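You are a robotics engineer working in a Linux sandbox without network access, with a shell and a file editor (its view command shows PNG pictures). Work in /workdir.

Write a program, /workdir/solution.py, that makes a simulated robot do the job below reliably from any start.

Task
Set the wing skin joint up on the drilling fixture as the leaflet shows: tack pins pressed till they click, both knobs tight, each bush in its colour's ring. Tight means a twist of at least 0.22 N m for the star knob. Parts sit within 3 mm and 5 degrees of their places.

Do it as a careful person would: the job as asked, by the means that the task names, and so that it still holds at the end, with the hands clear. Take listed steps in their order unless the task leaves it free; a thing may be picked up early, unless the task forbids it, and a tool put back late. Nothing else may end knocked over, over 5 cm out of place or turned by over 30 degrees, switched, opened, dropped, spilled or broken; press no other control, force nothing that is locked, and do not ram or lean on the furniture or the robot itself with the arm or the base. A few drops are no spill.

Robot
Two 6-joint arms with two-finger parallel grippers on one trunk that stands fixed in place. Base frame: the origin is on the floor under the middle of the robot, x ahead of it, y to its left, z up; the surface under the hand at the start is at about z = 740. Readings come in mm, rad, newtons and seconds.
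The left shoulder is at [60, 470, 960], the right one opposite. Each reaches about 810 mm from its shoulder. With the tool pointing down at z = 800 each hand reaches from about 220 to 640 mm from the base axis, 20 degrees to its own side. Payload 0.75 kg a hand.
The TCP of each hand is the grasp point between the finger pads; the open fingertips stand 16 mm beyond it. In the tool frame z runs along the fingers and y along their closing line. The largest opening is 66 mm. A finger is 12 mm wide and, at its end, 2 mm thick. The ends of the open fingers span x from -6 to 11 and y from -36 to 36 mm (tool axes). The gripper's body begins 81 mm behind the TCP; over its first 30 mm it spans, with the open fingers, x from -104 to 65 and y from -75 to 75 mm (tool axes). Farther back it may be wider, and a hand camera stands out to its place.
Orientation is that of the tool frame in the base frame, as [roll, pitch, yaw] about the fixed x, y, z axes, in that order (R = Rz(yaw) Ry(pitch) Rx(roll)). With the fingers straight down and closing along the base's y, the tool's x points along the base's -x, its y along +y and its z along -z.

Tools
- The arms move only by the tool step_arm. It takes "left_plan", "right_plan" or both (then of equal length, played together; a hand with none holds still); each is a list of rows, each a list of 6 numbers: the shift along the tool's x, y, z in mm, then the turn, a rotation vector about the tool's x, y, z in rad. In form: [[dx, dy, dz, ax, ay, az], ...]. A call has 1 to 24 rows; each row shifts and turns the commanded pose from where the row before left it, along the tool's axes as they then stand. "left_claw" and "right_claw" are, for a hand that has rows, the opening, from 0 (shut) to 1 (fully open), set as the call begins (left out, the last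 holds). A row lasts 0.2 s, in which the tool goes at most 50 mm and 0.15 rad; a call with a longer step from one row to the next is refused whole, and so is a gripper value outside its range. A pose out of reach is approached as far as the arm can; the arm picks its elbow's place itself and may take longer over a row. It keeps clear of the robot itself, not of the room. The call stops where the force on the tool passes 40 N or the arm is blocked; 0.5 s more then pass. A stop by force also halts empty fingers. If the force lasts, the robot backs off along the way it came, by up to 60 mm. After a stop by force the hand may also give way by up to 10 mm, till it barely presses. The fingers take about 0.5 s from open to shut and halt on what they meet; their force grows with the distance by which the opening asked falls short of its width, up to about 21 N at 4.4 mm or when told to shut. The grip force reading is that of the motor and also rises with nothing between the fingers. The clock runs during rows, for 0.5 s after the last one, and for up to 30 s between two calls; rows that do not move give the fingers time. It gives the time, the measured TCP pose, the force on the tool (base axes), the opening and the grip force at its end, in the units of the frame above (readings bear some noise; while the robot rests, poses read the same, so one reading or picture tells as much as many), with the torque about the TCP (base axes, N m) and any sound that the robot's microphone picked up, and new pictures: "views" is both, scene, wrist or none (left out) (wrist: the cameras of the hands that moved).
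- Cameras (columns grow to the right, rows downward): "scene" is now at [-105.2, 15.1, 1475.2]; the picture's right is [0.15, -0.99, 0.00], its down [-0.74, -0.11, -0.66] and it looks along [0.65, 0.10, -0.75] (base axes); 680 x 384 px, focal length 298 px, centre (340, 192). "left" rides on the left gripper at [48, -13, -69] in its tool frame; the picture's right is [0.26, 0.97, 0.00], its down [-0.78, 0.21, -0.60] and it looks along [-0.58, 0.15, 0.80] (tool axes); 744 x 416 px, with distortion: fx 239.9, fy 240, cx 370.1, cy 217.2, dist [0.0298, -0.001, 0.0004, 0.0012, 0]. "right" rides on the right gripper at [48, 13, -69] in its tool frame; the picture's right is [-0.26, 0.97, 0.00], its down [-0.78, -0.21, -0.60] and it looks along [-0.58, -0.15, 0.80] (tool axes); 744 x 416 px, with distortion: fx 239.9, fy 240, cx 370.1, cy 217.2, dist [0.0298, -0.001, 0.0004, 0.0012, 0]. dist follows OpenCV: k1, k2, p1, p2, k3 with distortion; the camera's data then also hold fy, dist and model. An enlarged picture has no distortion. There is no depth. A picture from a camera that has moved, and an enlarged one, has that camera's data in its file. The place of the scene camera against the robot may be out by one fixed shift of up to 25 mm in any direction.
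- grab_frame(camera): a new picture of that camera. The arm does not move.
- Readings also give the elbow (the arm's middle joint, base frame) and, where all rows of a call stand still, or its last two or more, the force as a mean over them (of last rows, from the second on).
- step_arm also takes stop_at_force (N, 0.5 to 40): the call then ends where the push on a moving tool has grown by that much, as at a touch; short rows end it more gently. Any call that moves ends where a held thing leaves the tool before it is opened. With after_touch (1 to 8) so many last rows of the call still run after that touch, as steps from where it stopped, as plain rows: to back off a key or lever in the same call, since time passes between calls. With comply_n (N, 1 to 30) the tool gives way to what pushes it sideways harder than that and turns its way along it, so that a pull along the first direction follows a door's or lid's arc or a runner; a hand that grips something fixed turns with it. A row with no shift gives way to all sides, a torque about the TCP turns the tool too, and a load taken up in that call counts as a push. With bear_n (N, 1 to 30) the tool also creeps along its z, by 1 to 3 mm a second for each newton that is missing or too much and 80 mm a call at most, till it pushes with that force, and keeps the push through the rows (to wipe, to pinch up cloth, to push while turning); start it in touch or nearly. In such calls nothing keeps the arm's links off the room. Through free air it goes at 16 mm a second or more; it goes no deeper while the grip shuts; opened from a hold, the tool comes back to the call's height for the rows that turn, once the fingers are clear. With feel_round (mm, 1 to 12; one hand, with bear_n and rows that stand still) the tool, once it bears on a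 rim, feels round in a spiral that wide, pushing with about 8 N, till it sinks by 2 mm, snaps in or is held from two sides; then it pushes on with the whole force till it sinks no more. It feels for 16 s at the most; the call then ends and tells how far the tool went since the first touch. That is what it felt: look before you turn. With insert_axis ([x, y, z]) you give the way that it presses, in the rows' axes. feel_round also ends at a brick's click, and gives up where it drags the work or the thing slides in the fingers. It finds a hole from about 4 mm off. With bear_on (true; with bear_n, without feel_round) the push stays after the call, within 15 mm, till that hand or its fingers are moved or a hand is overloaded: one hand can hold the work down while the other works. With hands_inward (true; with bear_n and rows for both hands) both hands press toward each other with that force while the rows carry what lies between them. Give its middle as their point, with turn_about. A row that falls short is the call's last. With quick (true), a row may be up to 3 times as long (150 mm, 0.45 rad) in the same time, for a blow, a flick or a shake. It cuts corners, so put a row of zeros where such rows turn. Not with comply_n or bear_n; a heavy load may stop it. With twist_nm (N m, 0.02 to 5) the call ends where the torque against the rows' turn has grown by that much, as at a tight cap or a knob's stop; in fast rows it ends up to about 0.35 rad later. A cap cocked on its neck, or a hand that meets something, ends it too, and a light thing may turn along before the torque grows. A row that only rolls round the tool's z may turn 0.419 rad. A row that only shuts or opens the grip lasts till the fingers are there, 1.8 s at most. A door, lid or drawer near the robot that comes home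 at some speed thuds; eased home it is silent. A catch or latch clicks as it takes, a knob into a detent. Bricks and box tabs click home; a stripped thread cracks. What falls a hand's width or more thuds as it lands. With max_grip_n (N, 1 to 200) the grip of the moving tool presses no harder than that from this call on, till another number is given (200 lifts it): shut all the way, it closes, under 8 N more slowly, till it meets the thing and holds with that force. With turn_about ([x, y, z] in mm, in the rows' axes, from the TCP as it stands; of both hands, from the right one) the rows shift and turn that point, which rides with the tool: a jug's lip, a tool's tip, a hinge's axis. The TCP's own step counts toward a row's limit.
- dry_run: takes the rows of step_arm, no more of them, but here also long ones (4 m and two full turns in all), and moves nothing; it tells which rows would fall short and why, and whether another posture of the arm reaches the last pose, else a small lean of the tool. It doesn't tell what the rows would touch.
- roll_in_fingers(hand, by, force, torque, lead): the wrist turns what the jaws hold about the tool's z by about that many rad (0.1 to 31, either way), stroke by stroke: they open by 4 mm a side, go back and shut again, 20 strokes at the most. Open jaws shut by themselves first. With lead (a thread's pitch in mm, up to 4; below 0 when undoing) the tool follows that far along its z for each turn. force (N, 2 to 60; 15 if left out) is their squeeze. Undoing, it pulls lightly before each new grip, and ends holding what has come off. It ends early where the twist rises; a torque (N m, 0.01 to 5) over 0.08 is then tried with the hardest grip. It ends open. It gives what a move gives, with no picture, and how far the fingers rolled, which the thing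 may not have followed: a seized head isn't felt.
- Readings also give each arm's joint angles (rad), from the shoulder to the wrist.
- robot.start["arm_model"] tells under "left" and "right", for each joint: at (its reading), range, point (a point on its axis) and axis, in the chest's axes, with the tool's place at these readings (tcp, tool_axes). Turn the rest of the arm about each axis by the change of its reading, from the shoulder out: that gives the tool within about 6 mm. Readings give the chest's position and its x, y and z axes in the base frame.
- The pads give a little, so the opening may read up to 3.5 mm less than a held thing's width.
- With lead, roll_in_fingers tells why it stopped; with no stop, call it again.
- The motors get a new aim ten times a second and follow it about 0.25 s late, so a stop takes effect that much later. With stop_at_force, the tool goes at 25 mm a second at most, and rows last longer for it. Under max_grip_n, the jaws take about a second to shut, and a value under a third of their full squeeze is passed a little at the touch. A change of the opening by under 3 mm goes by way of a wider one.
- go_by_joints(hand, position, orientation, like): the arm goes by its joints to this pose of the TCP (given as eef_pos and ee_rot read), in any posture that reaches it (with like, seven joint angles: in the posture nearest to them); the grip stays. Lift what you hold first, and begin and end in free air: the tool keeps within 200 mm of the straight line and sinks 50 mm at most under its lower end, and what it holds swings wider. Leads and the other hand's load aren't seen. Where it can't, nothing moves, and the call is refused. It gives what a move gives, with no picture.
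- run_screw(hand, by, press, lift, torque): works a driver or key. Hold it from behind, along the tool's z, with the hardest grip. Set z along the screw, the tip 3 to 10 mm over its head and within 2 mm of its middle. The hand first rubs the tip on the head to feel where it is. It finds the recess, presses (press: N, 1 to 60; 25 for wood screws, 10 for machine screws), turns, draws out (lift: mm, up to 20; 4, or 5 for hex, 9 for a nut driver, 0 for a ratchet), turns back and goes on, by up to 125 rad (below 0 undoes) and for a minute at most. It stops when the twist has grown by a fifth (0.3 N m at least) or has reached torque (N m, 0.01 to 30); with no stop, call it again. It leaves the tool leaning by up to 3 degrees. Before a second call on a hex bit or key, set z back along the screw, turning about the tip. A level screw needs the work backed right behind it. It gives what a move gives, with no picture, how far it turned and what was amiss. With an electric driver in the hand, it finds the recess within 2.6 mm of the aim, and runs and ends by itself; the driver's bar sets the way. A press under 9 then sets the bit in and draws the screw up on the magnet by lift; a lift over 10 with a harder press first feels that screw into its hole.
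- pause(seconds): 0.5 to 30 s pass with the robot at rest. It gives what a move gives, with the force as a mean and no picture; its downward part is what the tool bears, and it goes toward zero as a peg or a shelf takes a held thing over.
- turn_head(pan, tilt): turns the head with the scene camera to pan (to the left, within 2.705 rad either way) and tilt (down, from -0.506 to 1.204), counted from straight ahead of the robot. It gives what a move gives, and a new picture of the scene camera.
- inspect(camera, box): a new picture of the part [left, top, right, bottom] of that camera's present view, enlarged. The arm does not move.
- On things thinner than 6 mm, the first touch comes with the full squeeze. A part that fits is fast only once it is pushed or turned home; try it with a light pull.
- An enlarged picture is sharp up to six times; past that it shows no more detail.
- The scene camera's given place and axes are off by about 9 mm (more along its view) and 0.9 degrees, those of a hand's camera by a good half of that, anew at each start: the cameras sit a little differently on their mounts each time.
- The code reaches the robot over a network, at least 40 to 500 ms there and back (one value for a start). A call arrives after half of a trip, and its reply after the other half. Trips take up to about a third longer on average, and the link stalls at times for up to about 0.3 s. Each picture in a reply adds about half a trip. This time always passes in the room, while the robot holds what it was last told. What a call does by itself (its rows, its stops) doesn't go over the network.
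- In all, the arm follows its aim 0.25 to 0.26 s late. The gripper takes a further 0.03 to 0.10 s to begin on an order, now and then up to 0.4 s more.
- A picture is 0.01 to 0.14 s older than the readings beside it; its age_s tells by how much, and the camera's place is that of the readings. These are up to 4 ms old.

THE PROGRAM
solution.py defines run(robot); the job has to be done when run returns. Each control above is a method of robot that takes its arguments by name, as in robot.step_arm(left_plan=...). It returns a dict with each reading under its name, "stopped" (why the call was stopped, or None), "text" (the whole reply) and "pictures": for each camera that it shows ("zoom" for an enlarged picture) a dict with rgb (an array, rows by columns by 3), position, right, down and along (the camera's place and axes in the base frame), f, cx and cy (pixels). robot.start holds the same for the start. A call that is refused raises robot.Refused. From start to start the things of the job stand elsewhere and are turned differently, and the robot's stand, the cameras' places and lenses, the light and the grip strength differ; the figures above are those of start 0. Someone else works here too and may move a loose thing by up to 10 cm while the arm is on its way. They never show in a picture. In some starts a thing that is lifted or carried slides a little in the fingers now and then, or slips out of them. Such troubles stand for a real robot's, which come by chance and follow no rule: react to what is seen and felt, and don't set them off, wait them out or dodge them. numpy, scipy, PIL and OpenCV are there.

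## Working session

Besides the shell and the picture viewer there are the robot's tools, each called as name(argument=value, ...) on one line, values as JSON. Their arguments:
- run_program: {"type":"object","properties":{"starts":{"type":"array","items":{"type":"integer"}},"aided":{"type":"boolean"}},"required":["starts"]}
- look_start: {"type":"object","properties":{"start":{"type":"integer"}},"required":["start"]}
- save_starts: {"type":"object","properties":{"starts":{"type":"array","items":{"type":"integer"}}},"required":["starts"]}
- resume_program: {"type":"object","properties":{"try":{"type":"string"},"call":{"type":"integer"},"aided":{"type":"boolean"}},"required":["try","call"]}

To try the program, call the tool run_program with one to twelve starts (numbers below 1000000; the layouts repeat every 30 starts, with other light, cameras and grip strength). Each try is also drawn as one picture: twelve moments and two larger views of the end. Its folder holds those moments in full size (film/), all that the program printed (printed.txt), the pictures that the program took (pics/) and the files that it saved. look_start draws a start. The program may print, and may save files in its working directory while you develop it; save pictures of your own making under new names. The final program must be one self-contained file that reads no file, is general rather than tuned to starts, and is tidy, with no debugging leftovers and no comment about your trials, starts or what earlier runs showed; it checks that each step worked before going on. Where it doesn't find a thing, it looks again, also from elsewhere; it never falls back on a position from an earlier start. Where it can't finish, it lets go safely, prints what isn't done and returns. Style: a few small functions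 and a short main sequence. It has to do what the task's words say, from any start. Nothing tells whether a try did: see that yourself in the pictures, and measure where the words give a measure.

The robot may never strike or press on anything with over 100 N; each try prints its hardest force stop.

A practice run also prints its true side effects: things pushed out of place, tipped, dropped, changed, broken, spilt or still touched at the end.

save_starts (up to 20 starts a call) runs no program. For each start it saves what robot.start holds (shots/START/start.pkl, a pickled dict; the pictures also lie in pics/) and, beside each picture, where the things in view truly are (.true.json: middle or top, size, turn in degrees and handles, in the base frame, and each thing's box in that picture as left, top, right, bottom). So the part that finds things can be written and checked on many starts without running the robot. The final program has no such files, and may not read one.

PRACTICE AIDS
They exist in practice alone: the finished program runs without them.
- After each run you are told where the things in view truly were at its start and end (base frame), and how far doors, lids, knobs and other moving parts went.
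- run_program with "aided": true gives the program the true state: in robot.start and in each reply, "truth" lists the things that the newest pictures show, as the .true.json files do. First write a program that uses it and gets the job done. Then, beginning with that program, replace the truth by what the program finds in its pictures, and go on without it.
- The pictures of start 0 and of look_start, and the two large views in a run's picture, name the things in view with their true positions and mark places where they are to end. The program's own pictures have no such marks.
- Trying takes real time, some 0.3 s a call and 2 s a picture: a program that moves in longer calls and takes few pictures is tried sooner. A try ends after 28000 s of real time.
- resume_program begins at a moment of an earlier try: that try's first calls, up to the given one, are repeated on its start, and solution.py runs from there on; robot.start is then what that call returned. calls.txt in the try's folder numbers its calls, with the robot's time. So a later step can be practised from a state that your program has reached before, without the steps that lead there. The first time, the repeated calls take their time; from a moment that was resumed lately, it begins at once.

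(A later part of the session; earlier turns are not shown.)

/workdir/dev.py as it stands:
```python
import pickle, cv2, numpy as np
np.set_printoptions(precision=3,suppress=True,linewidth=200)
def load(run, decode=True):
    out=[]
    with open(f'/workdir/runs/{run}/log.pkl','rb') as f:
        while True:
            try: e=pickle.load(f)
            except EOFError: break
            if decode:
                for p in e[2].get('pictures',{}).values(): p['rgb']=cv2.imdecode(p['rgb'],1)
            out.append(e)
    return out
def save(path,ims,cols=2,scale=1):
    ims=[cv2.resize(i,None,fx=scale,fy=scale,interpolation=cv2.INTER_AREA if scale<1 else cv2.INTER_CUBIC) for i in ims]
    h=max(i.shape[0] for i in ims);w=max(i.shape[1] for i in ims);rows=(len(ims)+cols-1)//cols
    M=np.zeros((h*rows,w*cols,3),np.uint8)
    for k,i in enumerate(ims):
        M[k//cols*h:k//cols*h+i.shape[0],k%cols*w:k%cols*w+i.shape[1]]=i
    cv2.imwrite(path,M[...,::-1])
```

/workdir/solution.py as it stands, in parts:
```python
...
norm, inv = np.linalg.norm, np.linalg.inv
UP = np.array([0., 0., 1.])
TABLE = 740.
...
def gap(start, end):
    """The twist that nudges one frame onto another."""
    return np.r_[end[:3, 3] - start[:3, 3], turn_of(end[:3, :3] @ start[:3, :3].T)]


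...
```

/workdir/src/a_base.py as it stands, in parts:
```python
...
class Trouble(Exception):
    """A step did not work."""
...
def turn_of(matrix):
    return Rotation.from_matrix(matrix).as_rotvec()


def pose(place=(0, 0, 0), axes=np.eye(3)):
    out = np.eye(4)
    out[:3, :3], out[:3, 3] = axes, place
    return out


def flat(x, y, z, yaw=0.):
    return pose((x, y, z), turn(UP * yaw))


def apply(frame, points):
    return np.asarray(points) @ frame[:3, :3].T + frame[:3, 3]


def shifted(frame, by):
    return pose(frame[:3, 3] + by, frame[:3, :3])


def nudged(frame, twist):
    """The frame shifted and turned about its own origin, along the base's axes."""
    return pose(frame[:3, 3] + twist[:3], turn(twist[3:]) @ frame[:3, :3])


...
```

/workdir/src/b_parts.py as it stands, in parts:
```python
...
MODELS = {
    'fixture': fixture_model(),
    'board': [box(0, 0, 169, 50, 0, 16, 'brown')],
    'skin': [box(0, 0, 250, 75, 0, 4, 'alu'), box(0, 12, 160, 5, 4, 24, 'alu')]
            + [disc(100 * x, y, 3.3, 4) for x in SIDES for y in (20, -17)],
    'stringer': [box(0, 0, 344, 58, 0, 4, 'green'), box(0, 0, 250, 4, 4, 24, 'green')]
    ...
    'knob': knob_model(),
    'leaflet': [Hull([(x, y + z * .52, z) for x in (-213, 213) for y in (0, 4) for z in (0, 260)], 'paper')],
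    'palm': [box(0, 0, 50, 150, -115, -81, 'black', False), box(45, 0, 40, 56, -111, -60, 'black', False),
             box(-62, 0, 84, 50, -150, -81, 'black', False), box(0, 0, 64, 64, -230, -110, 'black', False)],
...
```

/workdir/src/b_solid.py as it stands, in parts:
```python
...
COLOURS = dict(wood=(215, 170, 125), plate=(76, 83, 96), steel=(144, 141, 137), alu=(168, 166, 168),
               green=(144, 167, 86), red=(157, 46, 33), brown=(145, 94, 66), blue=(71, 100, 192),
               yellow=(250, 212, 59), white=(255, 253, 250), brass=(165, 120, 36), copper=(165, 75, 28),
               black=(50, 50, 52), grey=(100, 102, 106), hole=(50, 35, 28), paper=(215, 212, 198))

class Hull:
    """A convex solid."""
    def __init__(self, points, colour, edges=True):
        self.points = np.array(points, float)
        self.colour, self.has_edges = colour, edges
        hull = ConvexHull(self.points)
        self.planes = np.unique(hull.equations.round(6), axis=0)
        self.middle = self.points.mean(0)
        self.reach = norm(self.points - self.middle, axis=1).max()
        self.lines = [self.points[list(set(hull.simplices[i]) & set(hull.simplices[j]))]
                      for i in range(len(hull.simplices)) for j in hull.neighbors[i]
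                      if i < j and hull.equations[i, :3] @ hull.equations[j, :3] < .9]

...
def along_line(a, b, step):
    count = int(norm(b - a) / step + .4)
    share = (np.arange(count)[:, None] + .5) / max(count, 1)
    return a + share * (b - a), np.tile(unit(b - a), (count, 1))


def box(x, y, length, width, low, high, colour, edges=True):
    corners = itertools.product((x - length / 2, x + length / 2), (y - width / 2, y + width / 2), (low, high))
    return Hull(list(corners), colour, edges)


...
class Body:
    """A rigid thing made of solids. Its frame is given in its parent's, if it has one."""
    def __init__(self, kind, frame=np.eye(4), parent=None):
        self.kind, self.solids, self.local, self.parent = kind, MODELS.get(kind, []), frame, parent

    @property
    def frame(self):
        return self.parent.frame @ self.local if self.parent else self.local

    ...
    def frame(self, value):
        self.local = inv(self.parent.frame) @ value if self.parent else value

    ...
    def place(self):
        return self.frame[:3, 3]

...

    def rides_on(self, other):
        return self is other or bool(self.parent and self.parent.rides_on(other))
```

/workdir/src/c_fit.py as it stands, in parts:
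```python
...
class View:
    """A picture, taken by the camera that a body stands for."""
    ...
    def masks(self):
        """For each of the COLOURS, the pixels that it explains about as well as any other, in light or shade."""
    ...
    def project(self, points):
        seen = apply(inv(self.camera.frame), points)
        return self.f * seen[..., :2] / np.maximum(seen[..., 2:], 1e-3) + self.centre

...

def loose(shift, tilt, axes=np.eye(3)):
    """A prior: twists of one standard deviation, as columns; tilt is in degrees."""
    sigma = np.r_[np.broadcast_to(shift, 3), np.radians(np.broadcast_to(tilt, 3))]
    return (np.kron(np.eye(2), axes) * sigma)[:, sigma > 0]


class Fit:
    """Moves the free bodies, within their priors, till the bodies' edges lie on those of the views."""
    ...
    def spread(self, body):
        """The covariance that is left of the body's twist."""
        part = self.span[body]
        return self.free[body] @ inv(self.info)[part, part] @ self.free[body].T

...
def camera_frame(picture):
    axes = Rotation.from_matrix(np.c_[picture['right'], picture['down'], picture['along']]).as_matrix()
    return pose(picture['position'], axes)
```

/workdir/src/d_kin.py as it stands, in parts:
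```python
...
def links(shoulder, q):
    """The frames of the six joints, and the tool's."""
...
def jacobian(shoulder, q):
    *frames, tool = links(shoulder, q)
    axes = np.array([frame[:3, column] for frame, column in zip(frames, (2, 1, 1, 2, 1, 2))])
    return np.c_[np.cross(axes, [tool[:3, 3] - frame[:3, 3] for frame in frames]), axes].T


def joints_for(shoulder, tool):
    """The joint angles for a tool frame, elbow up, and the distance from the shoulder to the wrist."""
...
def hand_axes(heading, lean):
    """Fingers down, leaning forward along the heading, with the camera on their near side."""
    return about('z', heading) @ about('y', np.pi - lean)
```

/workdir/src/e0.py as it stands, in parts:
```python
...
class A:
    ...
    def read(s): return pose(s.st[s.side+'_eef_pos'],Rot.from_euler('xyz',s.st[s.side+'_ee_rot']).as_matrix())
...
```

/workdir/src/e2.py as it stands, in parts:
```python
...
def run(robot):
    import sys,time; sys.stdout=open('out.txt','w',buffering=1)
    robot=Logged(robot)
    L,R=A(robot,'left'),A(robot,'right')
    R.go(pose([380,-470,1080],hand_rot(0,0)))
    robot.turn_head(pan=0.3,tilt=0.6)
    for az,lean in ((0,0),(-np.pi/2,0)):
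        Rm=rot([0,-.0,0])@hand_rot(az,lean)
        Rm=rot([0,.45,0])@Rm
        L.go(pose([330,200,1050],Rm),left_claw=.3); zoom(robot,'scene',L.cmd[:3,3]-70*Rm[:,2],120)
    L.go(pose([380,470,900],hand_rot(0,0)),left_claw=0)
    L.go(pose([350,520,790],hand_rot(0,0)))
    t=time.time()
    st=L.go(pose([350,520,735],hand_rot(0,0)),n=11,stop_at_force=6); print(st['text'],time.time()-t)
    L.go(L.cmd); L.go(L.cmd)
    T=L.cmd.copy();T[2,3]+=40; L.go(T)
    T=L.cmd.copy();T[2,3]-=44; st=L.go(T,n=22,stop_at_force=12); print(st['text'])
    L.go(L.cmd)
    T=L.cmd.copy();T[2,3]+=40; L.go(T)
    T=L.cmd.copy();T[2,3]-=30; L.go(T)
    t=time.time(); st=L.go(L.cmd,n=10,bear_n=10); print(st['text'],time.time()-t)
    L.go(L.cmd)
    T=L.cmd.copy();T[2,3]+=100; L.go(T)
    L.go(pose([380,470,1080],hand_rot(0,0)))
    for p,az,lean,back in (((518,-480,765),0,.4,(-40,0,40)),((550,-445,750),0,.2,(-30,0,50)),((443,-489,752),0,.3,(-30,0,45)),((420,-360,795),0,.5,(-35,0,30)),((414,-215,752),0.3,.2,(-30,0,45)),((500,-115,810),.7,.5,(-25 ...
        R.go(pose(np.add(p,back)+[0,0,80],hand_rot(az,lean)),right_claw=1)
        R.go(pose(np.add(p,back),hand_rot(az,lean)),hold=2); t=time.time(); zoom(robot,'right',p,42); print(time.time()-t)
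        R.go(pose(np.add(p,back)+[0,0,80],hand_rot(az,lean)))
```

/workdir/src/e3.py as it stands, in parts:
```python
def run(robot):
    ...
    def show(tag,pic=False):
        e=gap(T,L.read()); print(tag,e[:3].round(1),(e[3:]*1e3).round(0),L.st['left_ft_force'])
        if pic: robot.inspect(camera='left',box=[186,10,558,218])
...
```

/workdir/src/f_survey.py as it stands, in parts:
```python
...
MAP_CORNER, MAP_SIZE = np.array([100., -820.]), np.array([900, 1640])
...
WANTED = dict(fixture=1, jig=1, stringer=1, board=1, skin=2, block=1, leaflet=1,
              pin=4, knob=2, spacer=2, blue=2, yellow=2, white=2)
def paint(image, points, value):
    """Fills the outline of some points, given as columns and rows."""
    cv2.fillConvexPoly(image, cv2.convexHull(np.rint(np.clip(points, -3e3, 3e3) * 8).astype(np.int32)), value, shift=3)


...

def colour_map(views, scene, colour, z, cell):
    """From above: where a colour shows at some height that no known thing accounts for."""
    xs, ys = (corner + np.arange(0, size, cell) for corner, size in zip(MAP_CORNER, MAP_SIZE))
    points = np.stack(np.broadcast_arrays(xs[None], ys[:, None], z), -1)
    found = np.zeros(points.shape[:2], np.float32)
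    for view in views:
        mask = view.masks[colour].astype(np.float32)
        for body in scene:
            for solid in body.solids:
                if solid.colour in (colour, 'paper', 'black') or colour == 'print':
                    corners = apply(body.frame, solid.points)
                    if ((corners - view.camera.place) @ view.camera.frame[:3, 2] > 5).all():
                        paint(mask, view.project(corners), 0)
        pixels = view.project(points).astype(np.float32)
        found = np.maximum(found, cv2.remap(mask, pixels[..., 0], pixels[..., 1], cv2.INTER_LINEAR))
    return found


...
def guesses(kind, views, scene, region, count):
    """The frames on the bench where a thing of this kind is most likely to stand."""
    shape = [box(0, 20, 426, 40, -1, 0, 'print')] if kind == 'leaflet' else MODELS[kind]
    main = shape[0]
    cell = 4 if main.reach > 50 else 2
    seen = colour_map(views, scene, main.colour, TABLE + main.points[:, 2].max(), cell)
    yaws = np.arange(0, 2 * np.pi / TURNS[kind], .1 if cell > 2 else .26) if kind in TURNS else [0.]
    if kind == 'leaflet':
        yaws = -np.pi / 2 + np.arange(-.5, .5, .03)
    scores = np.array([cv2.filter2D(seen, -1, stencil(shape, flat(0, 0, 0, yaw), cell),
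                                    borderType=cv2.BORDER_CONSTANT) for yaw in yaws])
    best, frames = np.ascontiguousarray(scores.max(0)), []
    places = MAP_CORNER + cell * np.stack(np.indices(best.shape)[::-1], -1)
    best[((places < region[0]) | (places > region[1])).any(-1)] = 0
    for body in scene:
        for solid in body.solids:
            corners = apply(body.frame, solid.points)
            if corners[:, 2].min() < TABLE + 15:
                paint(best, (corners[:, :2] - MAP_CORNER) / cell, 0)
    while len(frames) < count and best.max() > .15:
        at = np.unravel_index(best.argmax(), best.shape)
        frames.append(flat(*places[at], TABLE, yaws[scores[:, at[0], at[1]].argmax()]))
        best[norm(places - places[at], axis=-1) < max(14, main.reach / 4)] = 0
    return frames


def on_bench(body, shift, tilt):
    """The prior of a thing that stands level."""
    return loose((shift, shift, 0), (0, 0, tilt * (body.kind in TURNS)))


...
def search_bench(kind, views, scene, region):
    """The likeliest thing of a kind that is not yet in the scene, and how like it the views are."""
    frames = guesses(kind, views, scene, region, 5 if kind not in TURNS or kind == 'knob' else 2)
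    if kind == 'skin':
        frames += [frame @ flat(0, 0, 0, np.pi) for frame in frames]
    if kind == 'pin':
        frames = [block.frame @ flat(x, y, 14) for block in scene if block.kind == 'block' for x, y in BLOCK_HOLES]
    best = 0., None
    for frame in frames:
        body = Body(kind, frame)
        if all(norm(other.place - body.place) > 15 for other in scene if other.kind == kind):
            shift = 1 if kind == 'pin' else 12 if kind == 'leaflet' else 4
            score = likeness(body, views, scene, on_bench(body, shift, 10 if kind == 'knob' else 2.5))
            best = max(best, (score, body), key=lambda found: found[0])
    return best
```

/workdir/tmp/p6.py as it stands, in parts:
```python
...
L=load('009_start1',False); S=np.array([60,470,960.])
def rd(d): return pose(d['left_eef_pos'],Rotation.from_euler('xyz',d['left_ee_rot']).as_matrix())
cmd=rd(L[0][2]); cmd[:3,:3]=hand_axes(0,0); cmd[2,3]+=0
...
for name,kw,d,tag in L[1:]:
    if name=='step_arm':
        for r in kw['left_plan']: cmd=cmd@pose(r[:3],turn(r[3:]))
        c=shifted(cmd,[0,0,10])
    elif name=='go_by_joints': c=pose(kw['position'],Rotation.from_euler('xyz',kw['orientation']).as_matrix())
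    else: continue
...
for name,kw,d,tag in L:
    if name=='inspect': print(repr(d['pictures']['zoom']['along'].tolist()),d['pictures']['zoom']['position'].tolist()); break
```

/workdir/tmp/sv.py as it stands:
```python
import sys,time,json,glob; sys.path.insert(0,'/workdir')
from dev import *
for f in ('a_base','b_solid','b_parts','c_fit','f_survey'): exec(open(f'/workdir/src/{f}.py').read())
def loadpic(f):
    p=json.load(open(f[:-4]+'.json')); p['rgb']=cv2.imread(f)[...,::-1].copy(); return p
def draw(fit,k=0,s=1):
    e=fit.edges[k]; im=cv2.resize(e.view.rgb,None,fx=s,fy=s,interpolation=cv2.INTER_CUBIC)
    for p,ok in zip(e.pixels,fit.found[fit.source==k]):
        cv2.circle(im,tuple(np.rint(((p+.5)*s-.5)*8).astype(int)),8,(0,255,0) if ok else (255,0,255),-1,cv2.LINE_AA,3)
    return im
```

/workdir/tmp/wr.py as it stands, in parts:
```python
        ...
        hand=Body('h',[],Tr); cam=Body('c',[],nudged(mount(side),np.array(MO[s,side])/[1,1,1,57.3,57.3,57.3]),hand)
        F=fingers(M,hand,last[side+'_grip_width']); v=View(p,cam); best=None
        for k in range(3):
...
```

```bash
cd /workdir && python - <<'E'
import re
def sub(f,a,b):
    s=open(f).read(); assert s.count(a)==1,(f,a,s.count(a)); open(f,'w').write(s.replace(a,b))
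sub('src/b_solid.py','''        self.kind, self.solids, self.local, self.parent = kind, MODELS.get(kind, []), frame, parent
''','''        self.kind, self.local, self.parent = kind, frame, parent

    @property
    def solids(self):
        return MODELS.get(self.kind, [])
''')
sub('src/b_solid.py','''    def rides_on(self, other):
        return self is other or bool(self.parent and self.parent.rides_on(other))
''','''    def rides_on(self, other):
        return self is other or bool(self.parent and self.parent.rides_on(other))

    def outline(self, step=12):
        return apply(self.frame, outline_of(self.kind, step))


@functools.lru_cache(None)
def outline_of(kind, step):
    """Points all along the edges of a model."""
    return np.concatenate([solid.points for solid in MODELS[kind]]
                          + [along_line(a, b, step)[0] for solid in MODELS[kind] for a, b in solid.lines])
''')
sub('src/b_solid.py','''        self.colour, self.has_edges = colour, edges
        self.middle = np.r_''','''        self.colour, self.has_edges, self.lines = colour, edges, []
        self.middle = np.r_''')
sub('src/b_parts.py','''[Hull([(x, y + z * .52, z) for x in (-213, 213) for y in (0, 4) for z in (0, 260)], 'paper')],''',
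'''[Hull([(x, y + z * .52, z) for x in (-213, 213) for y in (0, 4) for z in (low, low + 52)], 'paper')
                for low in range(0, 260, 52)],''')
sub('src/b_parts.py','''box(45, 0, 40, 56, -111, -60, 'black', False)''','''box(50, 0, 30, 56, -111, -62, 'black', False)''')
sub('src/c_fit.py','''def loose(shift, tilt, axes=np.eye(3)):
    """A prior: twists of one standard deviation, as columns; tilt is in degrees."""
    sigma = np.r_[np.broadcast_to(shift, 3), np.radians(np.broadcast_to(tilt, 3))]
    return (np.kron(np.eye(2), axes) * sigma)[:, sigma > 0]
''','''def loose(shift, tilt, axes=np.eye(3), pivot=(0, 0, 0)):
    """A prior: twists of one standard deviation, as columns. Tilts are in degrees, about a pivot off the origin."""
    sigma = np.r_[np.broadcast_to(shift, 3), np.radians(np.broadcast_to(tilt, 3))]
    twists = np.kron(np.eye(2), axes) * sigma
    twists[:3] += np.cross(pivot, twists[3:].T).T
    return twists[:, sigma > 0]
''')
sub('src/f_survey.py','''def colour_map(views, scene, colour, z, cell):
    """From above: where a colour shows at some height that no known thing accounts for."""
    xs, ys = (corner + np.arange(0, size, cell) for corner, size in zip(MAP_CORNER, MAP_SIZE))
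    points = np.stack(np.broadcast_arrays(xs[None], ys[:, None], z), -1)
    found = np.zeros(points.shape[:2], np.float32)
    for view in views:
        mask = view.masks[colour].astype(np.float32)
        for body in scene:
            for solid in body.solids:
                if solid.colour in (colour, 'paper', 'black') or colour == 'print':
                    corners = apply(body.frame, solid.points)
                    if ((corners - view.camera.place) @ view.camera.frame[:3, 2] > 5).all():
                        paint(mask, view.project(corners), 0)
        pixels = view.project(points).astype(np.float32)
        found = np.maximum(found, cv2.remap(mask, pixels[..., 0], pixels[..., 1], cv2.INTER_LINEAR))
    return found
''','''def unexplained(view, scene, colour):
    """The pixels of a colour that no known thing accounts for."""
    covered = {name: np.zeros(view.size[::-1], np.uint8) for name in COLOURS}
    for body in scene:
        for solid in body.solids:
            corners = apply(body.frame, solid.points)
            if ((corners - view.camera.place) @ view.camera.frame[:3, 2] > 5).all():
                paint(covered[solid.colour], view.project(corners), 1)
    mask = view.masks[colour] | view.masks['plate'] & (colour == 'black')
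    for name, area in covered.items():
        anything = name in (colour, 'paper', 'black') or colour == 'print'
        mask = mask & ~((cv2.dilate(area, np.ones((3, 3))) > 0) & (view.masks[name] | anything))
    return mask.astype(np.float32)


def colour_map(views, scene, colour, heights, cell):
    """From above: where something unknown of a colour may reach through the given heights."""
    xs, ys = (corner + np.arange(0, size, cell) for corner, size in zip(MAP_CORNER, MAP_SIZE))
    points = np.stack(np.broadcast_arrays(xs[None], ys[:, None], TABLE + np.reshape(heights, (-1, 1, 1))), -1)
    found = np.zeros(points.shape[1:3], np.float32)
    for view in views:
        mask = unexplained(view, scene, colour)
        layers = [cv2.remap(mask, layer[..., 0], layer[..., 1], cv2.INTER_LINEAR)
                  for layer in view.project(points).astype(np.float32)]
        found = np.maximum(found, np.min(layers, axis=0))
    return found
''')
sub('src/f_survey.py','''TABLE + main.points[:, 2].max(), cell)''','''np.percentile(main.points[:, 2], (0, 100)), cell)''')
E
cat > tmp/sv1.py <<'E'
exec(open('/workdir/tmp/sv.py').read())
SF=pickle.load(open('/workdir/tmp/scenefits.pkl','rb'))
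for s in map(int,sys.argv[1:]):
    t0=time.time(); P=[loadpic(f) for f in SF[s][0]]; cam=Body('cam',camera_frame(P[0])); V=[View(p,cam) for p in P]; scene=[]; out=[]
    region=np.array([[230,-400],[800,400]])
    for kind,n in WANTED.items():
        for i in range(n):
            sc,b=search_bench(kind,V,scene,region); out.append(f'{kind[:3]} {sc:.2f}')
            if b: scene.append(b)
            if kind in('fixture','block'):
                Fit(V,scene,scene,{cam:loose((0,0,12),(.8,.8,0)),**{b:on_bench(b,10,1) for b in scene}},2 if kind=='fixture' else 0)
                region=np.array([[220,scene[0].place[1]-630],[860,scene[0].place[1]+630]])
        if kind in WANTED and n>1 and kind!='pin': out.append(f'({search_bench(kind,V,scene,region)[0]:.2f})')
    print(s,round(time.time()-t0),' '.join(out))
    T=json.load(open(f'/workdir/shots/{s}/pics/000_scene.true.json'))['things']; D=SF[s][1]@inv(cam.frame)
    print('   ',max([round(min(norm(apply(D,b.place)[:2]-t['centre'][:2]) for b in scene),1).item() for t in T]))
    pickle.dump([(b.kind,D@b.frame) for b in scene],open(f'/workdir/tmp/layout{s}.pkl','wb'))
E
export OMP_NUM_THREADS=1 OPENBLAS_NUM_THREADS=1; python tmp/sv1.py 1 2 3 4 5 > tmp/o1.txt & python tmp/sv1.py 6 7 8 9 10 > tmp/o2.txt; wait; cat tmp/o1.txt tmp/o2.txt
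```

```text
1 28 fix 0.44 jig 0.83 str 0.97 boa 0.97 ski 0.97 ski 0.93 (0.45) blo 0.90 lea 0.73 pin 0.58 pin 0.58 pin 0.57 pin 0.53 kno 0.65 kno 0.61 (0.05) spa 0.78 spa 0.78 (0.00) blu 0.77 blu 0.65 (0.00) yel 0.66 yel 0.65 (0.00) whi 0.85 whi 0.68 (0.00)
    0.9
2 28 fix 0.74 jig 0.84 str 0.97 boa 0.97 ski 0.91 ski 0.91 (0.34) blo 0.86 lea 0.70 pin 0.59 pin 0.58 pin 0.56 pin 0.54 kno 0.69 kno 0.66 (0.00) spa 0.78 spa 0.65 (0.42) blu 0.80 blu 0.62 (0.00) yel 0.74 yel 0.64 (0.00) whi 0.65 whi 0.59 (0.00)
    0.8
3 25 fix 0.58 jig 0.85 str 0.95 boa 0.97 ski 0.95 ski 0.94 (0.36) blo 0.90 lea 0.72 pin 0.55 pin 0.54 pin 0.52 pin 0.45 kno 0.67 kno 0.63 (0.00) spa 0.81 spa 0.80 (0.00) blu 0.81 blu 0.78 (0.00) yel 0.66 yel 0.65 (0.00) whi 0.89 whi 0.83 (0.00)
    1.1
4 24 fix 0.39 jig 0.86 str 0.96 boa 0.97 ski 0.97 ski 0.97 (0.40) blo 0.90 lea 0.74 pin 0.64 pin 0.63 pin 0.57 pin 0.54 kno 0.70 kno 0.00 (0.00) spa 0.82 spa 0.75 (0.00) blu 0.83 blu 0.72 (0.00) yel 0.82 yel 0.66 (0.00) whi 0.82 whi 0.76 (0.11)
    2.2
5 25 fix 0.71 jig 0.85 str 0.98 boa 0.97 ski 0.95 ski 0.92 (0.40) blo 0.89 lea 0.65 pin 0.62 pin 0.57 pin 0.56 pin 0.50 kno 0.73 kno 0.63 (0.00) spa 0.81 spa 0.77 (0.42) blu 0.80 blu 0.67 (0.00) yel 0.81 yel 0.80 (0.00) whi 0.79 whi 0.66 (0.00)
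    1.4
6 29 fix 0.54 jig 0.85 str 0.98 boa 0.96 ski 0.97 ski 0.97 (0.34) blo 0.87 lea 0.70 pin 0.64 pin 0.62 pin 0.59 pin 0.54 kno 0.72 kno 0.63 (0.05) spa 0.81 spa 0.65 (0.00) blu 0.76 blu 0.74 (0.00) yel 0.72 yel 0.65 (0.00) whi 0.84 whi 0.69 (0.00)
    1.2
7 29 fix 0.62 jig 0.86 str 0.97 boa 0.99 ski 0.97 ski 0.94 (0.38) blo 0.89 lea 0.73 pin 0.63 pin 0.61 pin 0.60 pin 0.57 kno 0.67 kno 0.14 (0.11) spa 0.88 spa 0.83 (0.00) blu 0.78 blu 0.68 (0.05) yel 0.77 yel 0.71 (0.00) whi 0.76 whi 0.64 (0.00)
    1.8
8 24 fix 0.44 jig 0.84 str 0.98 boa 0.98 ski 0.97 ski 0.95 (0.33) blo 0.89 lea 0.76 pin 0.68 pin 0.64 pin 0.56 pin 0.47 kno 0.74 kno 0.00 (0.00) spa 0.81 spa 0.76 (0.00) blu 0.85 blu 0.66 (0.04) yel 0.76 yel 0.72 (0.00) whi 0.88 whi 0.65 (0.00)
    1.4
9 22 fix 0.72 jig 0.85 str 0.97 boa 0.99 ski 0.96 ski 0.95 (0.27) blo 0.86 lea 0.67 pin 0.63 pin 0.60 pin 0.50 pin 0.48 kno 0.69 kno 0.67 (0.00) spa 0.79 spa 0.74 (0.00) blu 0.75 blu 0.62 (0.00) yel 0.78 yel 0.64 (0.00) whi 0.83 whi 0.67 (0.00)
    1.4
10 22 fix 0.70 jig 0.84 str 0.96 boa 0.96 ski 0.97 ski 0.95 (0.36) blo 0.89 lea 0.72 pin 0.55 pin 0.54 pin 0.52 pin 0.49 kno 0.70 kno 0.01 (0.00) spa 0.81 spa 0.69 (0.00) blu 0.81 blu 0.67 (0.00) yel 0.66 yel 0.55 (0.00) whi 0.76 whi 0.65 (0.00)
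    5.9
```

```bash
cd /workdir && cat > tmp/sv2.py <<'E'
exec(open('/workdir/tmp/sv.py').read())
SF=pickle.load(open('/workdir/tmp/scenefits.pkl','rb')); ims=[]
for s in (4,7,8,10):
    P=[loadpic(f) for f in SF[s][0]]; cam=Body('cam',SF[s][1]); V=[View(p,cam) for p in P]
    ims.append(V[0].rgb[150:,:].copy()); 
    m=V[0].masks
    ims.append((np.stack([m['black'],m['plate'],m['grey']],-1)*255).astype(np.uint8)[150:])
save('tmp/a.png',ims,2)
E
python tmp/sv2.py
```

```text
(no output)
```

View /workdir/tmp/a.png

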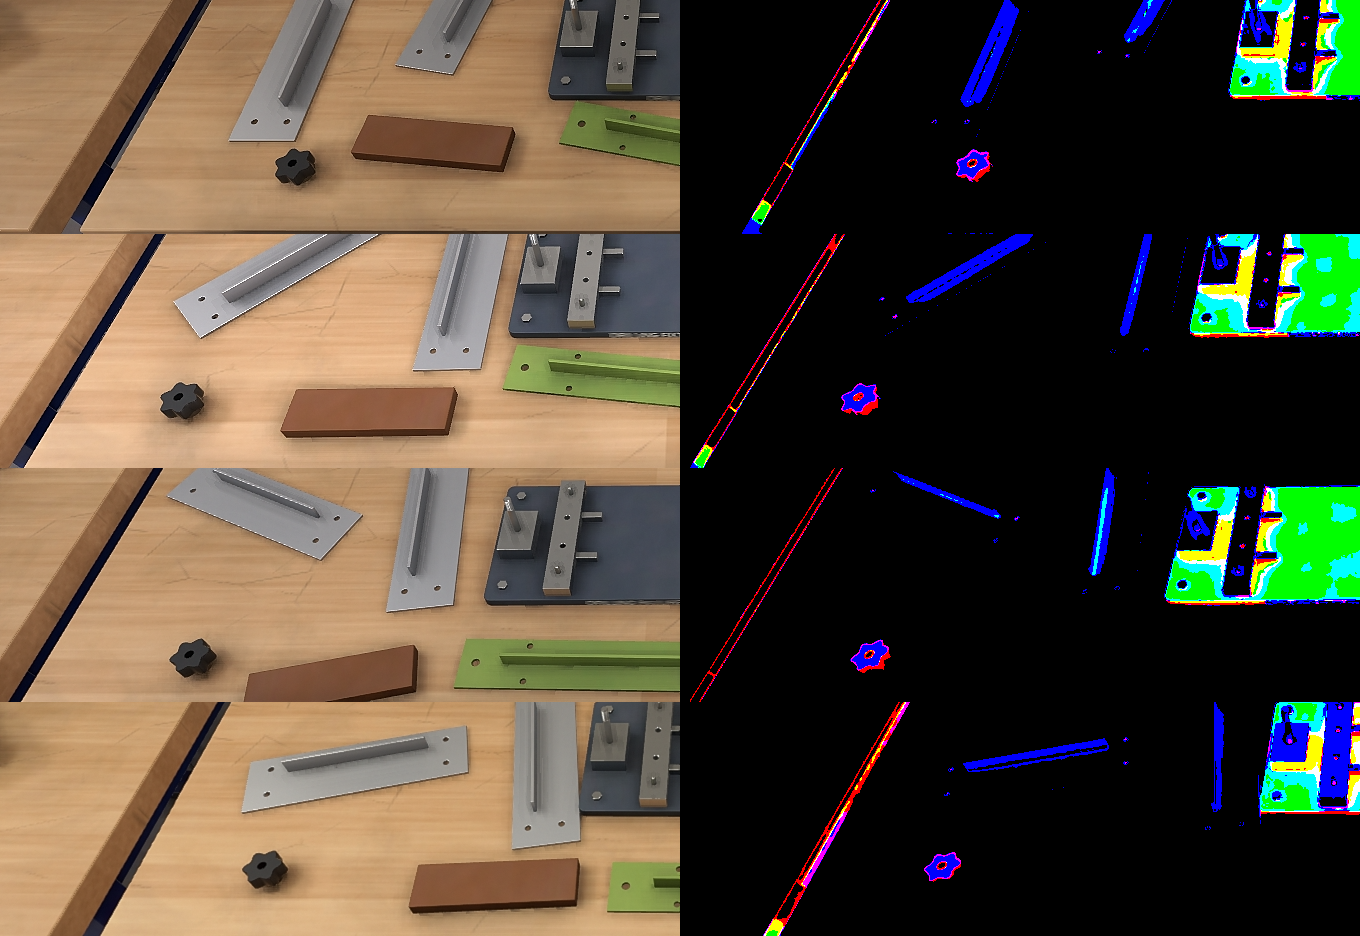

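```bash
cd /workdir && python - <<'E'
def sub(f,a,b):
    s=open(f).read(); assert s.count(a)==1,(f,a,s.count(a)); open(f,'w').write(s.replace(a,b))
sub('src/f_survey.py',"view.masks['plate'] & (colour == 'black')","view.masks['grey'] & (colour == 'black')")
sub('src/f_survey.py',"body.place) > 15 for other","body.place) > 19 for other")
sub('src/b_solid.py',"black=(50, 50, 52)","black=(55, 55, 57)")
E
cat > src/e_arm.py <<'E'


# ---------------------------------------------------------------- the arms

PINCH = np.array([2., 0., 8.])
WIDEST = 66.
STRETCH = 592.
FRICTION = .006


class Relief:
    """The heights of some bodies, seen from above."""

    def __init__(self, bodies, middle=(550, 0), reach=900, cell=4.):
        self.corner, self.cell, self.widened = np.array(middle[:2]) - reach, cell, {}
        self.heights = np.full((int(2 * reach / cell),) * 2, TABLE, np.float32)
        solids = [apply(body.frame, solid.points) for body in bodies for solid in body.solids]
        for corners in sorted(solids, key=lambda corners: corners[:, 2].max()):
            paint(self.heights, (corners[:, :2] - self.corner) / cell, corners[:, 2].max())

    def clearance(self, points, margin):
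        """How high the points are, at the least, above all that is within a margin of them."""
        if margin not in self.widened:
            size = 2 * round(margin / self.cell) + 1
            self.widened[margin] = cv2.dilate(self.heights, cv2.getStructuringElement(cv2.MORPH_ELLIPSE, (size, size)))
        at = np.clip(np.rint((points[..., :2] - self.corner) / self.cell), 0, len(self.heights) - 1).astype(int)
        return (points[..., 2] - self.widened[margin][at[..., 1], at[..., 0]]).min(-1)


def between(start, end, share):
    return nudged(start, gap(start, end) * share)


class Arm:
    """An arm with soft joints. Its readings are off, and a Kalman filter learns by how much from its camera."""

    def __init__(self, cell, name, side):
        self.cell, self.name, self.side = cell, name, side
        self.shoulder = np.array([60., 470. * side, 960.])
        self.home = pose((340, 500 * side, 1060), hand_axes(0, 0))
        self.hand, self.links = Body('palm'), [Body('link'), Body('link')]
        self.fingers = [Body(('finger', side), parent=self.hand) for side in SIDES]
        self.errors, self.doubt = np.zeros(21), np.eye(21)
        self.lag = np.array([0, -.009, .002, 0, -.005, 0])
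        self.reading, self.command, self.held = self.home, None, None
        self.read(cell.robot.start)
        self.lens = cell.robot.start['pictures'][name]
        self.camera = Body('camera', inv(self.reading) @ camera_frame(self.lens), self.hand)

    def joints(self, frame):
        return joints_for(self.shoulder, frame)[0]

    def effects(self, reading):
        """How far each of the errors moves the hand off a reading: of the joints, tool, base and a local rest."""
        return np.c_[jacobian(self.shoulder, self.joints(reading)) * (.02, .02, .025, .05, .04, .06),
                     loose(3, 1, reading[:3, :3]), loose((14, 14, 4), 0), loose(.7, .25)]

    def read(self, reply):
        reading = pose(reply[self.name + '_eef_pos'], Rotation.from_euler('xyz', reply[self.name + '_ee_rot']).as_matrix())
        kept = np.r_[np.ones(15), np.full(6, np.exp(-norm(gap(self.reading, reading) * np.repeat((1, 200), 3)) / 200))]
        self.errors, self.doubt = kept * self.errors, np.outer(kept, kept) * self.doubt + np.diag(1 - kept ** 2)
        self.reading, self.width = reading, reply[self.name + '_grip_width']
        self.force = np.array(reply[self.name + '_ft_force'])
        self.hand.frame = nudged(reading, self.effects(reading) @ self.errors)
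        for finger, side in zip(self.fingers, SIDES):
            finger.local = pose((0, side * self.width / 2, 0))
        frames = links(self.shoulder, self.joints(self.hand.frame))
        self.links[0].frame, self.links[1].frame = frames[1], frames[3]

    def prior(self):
        effects = self.effects(self.reading)
        return np.linalg.cholesky(effects @ self.doubt @ effects.T + np.diag(np.repeat((.2, .001), 3)) ** 2)

    def learn(self, fit):
        effects, before = self.effects(self.reading), fit.free[self.hand] @ fit.free[self.hand].T
        gain = self.doubt @ effects.T @ inv(before)
        self.errors = self.errors + gain @ gap(fit.first[self.hand], self.hand.frame)
        self.doubt = self.doubt - gain @ (before - fit.spread(self.hand)) @ gain.T

    def reading_at(self, frame):
        reading = frame
        for _ in range(3):
            reading = nudged(frame, -self.effects(reading) @ self.errors)
        return reading

    def command_for(self, frame):
        return links(self.shoulder, self.joints(self.reading_at(frame)) + self.lag)[-1]

    def anchor(self):
        """Rows only shift the commanded pose; in free air, this sets it to a known one."""
        self.command = links(self.shoulder, self.joints(self.reading) + self.lag)[-1]
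        self.cell.call('go_by_joints', hand=self.name, position=self.command[:3, 3].tolist(),
                       orientation=Rotation.from_matrix(self.command[:3, :3]).as_euler('xyz').tolist())

    def send(self, commands, opening=None, **options):
        """Leads the commanded pose through some frames; tells why that stopped early, if it did."""
        path = [self.command]
        for command in commands:
            start, step = path[-1], gap(path[-1], command)
            count = int(max(norm(step[:3]) / 45, norm(step[3:]) / .14)) + 1
            path += [between(start, command, (i + 1) / count) for i in range(count)]
        if opening is not None:
            options[self.name + '_claw'] = float(np.clip(opening / WIDEST, 0, 1))
        for first in range(0, len(path) - 1, 24):
            part = path[first:first + 25]
            steps = [inv(a) @ b for a, b in zip(part, part[1:])]
            options[self.name + '_plan'] = [[*step[:3, 3].tolist(), *turn_of(step[:3, :3]).tolist()] for step in steps]
            stopped, self.command = self.cell.call('step_arm', **options)['stopped'], part[-1]
            if stopped:
                self.command = min((between(a, b, share) for a, b in zip(part, part[1:]) for share in np.linspace(0, 1, 9)),
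                                   key=lambda frame: norm(gap(frame, self.reading) * np.repeat((1, 200), 3)))
                return stopped

    def move(self, commands, opening=None, **options):
        """As send, where nothing is expected in the way."""
        stopped = self.send(commands, opening, **options)
        if stopped:
            raise Trouble(f'the {self.name} arm stopped: {stopped}')

    def grip(self, opening, **options):
        return self.send([self.command] * 4, opening, **options)

    def rise(self, height):
        self.move([shifted(self.command, UP * z) for z in (height * .1, height * .3, height * .65, height)])

    def route(self, goal):
        """Frames that lead up, across above all that is in the way, and down to just above the goal."""
        relief = Relief([thing for thing in self.cell.things if thing is not self.held])
        carried = [self.hand, *self.fingers] + [self.held] * bool(self.held)
        points = apply(inv(self.hand.frame), np.concatenate([body.outline() for body in carried]))
        start, end = self.joints(self.hand.frame), self.joints(goal)
        count = int(max(norm(gap(self.hand.frame, goal)[:3]) / 28, np.abs(end - start).max() / .09)) + 3
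        shares, routes = (1 - np.cos(np.linspace(0, np.pi, count))) / 2, []
        for bend in (0, .15, .3, .45):
            frames = [links(self.shoulder, start + (end - start) * share
                            + bend * np.sin(np.pi * share) * np.array([0, -1, 1.4, 0, 0, 0]))[-1] for share in shares]
            needed = np.array([frame[2, 3] + max(22 - relief.clearance(apply(frame, points), 20), 0) for frame in frames])
            heights = np.minimum(np.maximum.accumulate(needed), np.maximum.accumulate(needed[::-1])[::-1])
            heights = maximum_filter1d(heights, 3)
            routes.append((heights.max() + 100 * bend, [shifted(f, UP * (z - f[2, 3])) for f, z in zip(frames, heights)]))
        return min(routes, key=lambda route: route[0])[1]

    def travel(self, goal, opening=None):
        if self.command is None:
            self.anchor()
        commands = [self.command_for(frame) for frame in self.route(goal)]
        above, last = commands[0][2, 3] - self.command[2, 3], self.command_for(goal)
        up = [shifted(self.command, UP * z) for z in np.arange(8, above, 16)]
        down = [shifted(last, UP * z) for z in (20, 14, 9, 5, 2, 0, 0)]
        self.move(up + commands + down, opening)

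    def settle(self, body, goal, tolerance):
        """Brings the hand, or what it holds, onto a frame, and tells how far off it stays.

        Friction holds the joints wherever they stop, so each correction lifts the hand and lowers it again.
        """
        half = LONG.get(body.kind, 0)
        slack = np.array([.008, .008, 0] if half else [.012, .012, .03])
        for tries in range(10):
            miss = gap(body.frame, goal)
            off = max(norm(miss[:2] + np.cross(miss[3:], goal[:3, 0] * half * side)[:2]) for side in SIDES)
            note(f'settle {body.kind} off {off:.2f} miss {miss[:3].round(1)} {(miss[3:] * 1e3).round()} lag {(self.lag * 1e3).round()} F {self.force}')  #dev
            if off < tolerance * (1 + tries / 12) and abs(miss[2]) < 2.5 and norm(miss[3:5]) < .025 or tries == 9:
                return off
            miss[3:] -= np.clip(miss[3:], -slack, slack)
            wanted = self.joints(self.reading_at(nudged(body.frame, miss) @ inv(body.frame) @ self.hand.frame))
            now = self.joints(self.reading)
            trailing = self.joints(self.command) - now
            self.lag = self.lag + (trailing - self.lag) * (1 if tries == 0 else .7)
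            self.lag[0] = FRICTION * np.sign(wanted[0] - now[0]) * (abs(wanted[0] - now[0]) > .0005)
            pulled = links(self.shoulder, wanted + self.lag)[-1]
            self.lag[0] = 0
            last = links(self.shoulder, wanted + self.lag)[-1]
            self.move([shifted(pulled, UP * z) for z in (12, 24, 18, 12)] + [shifted(last, UP * z) for z in (8, 4, 2, 0)])

    def lower(self, depth, force):
        """Straight down, till that deep or till it pushes with that force."""
        count = int(depth / 5) + 1
        return self.send([shifted(self.command, -UP * depth * (i + 1) / count) for i in range(count)], stop_at_force=force)
E
cat > src/g_cell.py <<'E'


# ---------------------------------------------------------------- looking

class Cell:
    """The robot, and what is known of the things on the bench."""

    def __init__(self, robot):
        self.robot, self.things, self.placed, self.eye = robot, [], [], Body('camera')
        self.arms = [Arm(self, 'left', 1), Arm(self, 'right', -1)]

    def call(self, control, **arguments):
        self.reply = getattr(self.robot, control)(**arguments)
        for arm in self.arms:
            arm.read(self.reply)
        return self.reply

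    def find(self, kind):
        return [thing for thing in self.things if thing.kind == kind]

    def scene(self, without=None):
        return self.things + [body for arm in self.arms for body in arm.fingers + ([arm.hand] + arm.links) * (arm is not without)]

    def view(self, points, arm=None):
        """An enlarged picture that shows the points, from a hand's camera or else from the head's."""
        name, camera, lens = (arm.name, arm.camera, arm.lens) if arm else ('scene', self.eye, self.lens)
        seen = apply(inv(camera.frame), points)
        pixels = lens['f'] * seen[:, :2] / np.maximum(seen[:, 2:], 20) + (lens['cx'], lens['cy'])
        size = np.array(lens['rgb'].shape[1::-1])
        half = np.clip((np.ptp(pixels, axis=0) / size).max() / 2, 1 / 12, .45) * size
        middle = np.clip((pixels.min(0) + pixels.max(0)) / 2, half, size - half)
        box = np.r_[middle - half, middle + half].astype(int).tolist()
        return View(self.robot.inspect(camera=name, box=box)['pictures']['zoom'], camera)

    def bench_views(self):
        return [self.view([(x, y + side * 270, TABLE) for x in (215, 900) for side in SIDES]) for y in (480, 0, -480)]

    def look(self, arm, points, bodies, free=(), from_head=False):
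        """Fits the hand's true frame, and those of the free bodies, to new pictures."""
        views = [self.view(points, arm)] + ([self.view(points)] if from_head else [])
        free = {arm.hand: arm.prior(), **dict(free), **({self.eye: loose(.3, .04)} if from_head else {})}
        snapshot(self, views, bodies, free)  #dev
        fit = Fit(views, bodies, self.scene(), free)
        show(fit)  #dev
        return fit


def around(place, reach):
    return place + np.r_[np.eye(3), -np.eye(3)] * reach


def park(cell, *arms):
    for arm in arms or cell.arms:
        if norm(arm.hand.place - arm.home[:3, 3]) > 60:
            arm.travel(arm.home)


def find_missing(cell, views, kinds):
    """Adds to the known things what the views show of those that are missing."""
    for kind in kinds:
        while len(cell.find(kind)) < WANTED[kind]:
            middle = cell.things[0].place[1] if cell.things else 0
            score, body = search_bench(kind, views, cell.scene(), np.array([(220, middle - 630), (860, middle + 630)]))
            note(f'find {kind} {score:.2f} {body and body.place.round(1)}')  #dev
            if score < .3:
                break
            cell.things.append(body)


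def survey(cell):
    """Finds everything on the bench; the parts' known sizes correct the head camera's tilt and height."""
    cell.lens = cell.call('turn_head', pan=0, tilt=.88)['pictures']['scene']
    cell.eye.frame = camera_frame(cell.lens)
    views = cell.bench_views()
    for kinds in (['fixture'], list(WANTED)[:6]):
        find_missing(cell, views, kinds)
        Fit(views, cell.things, cell.scene(), {cell.eye: loose((0, 0, 12), (.8, .8, 0)),
                                              **{thing: on_bench(thing, 10, 1) for thing in cell.things}},
            2 if len(kinds) == 1 else 0)
    find_missing(cell, views, WANTED)


def calibrate(cell, arm):
    """Finds the camera's place from its sight of the fingers, then the arm's errors from its sight of the fixture."""
    fingers, views = [], []
    for opening in (WIDEST, 24):
        arm.grip(opening)
        camera = Body('camera', arm.camera.local, Body('mount', flat(0, 1e3 * len(views), 0) @ arm.hand.frame))
        views.append(cell.view(around(arm.hand.place, 45), arm))
    prior = loose(3, .5)
    for opening in (WIDEST, 24):
        pass
E
echo
```

```text
(no output)
```

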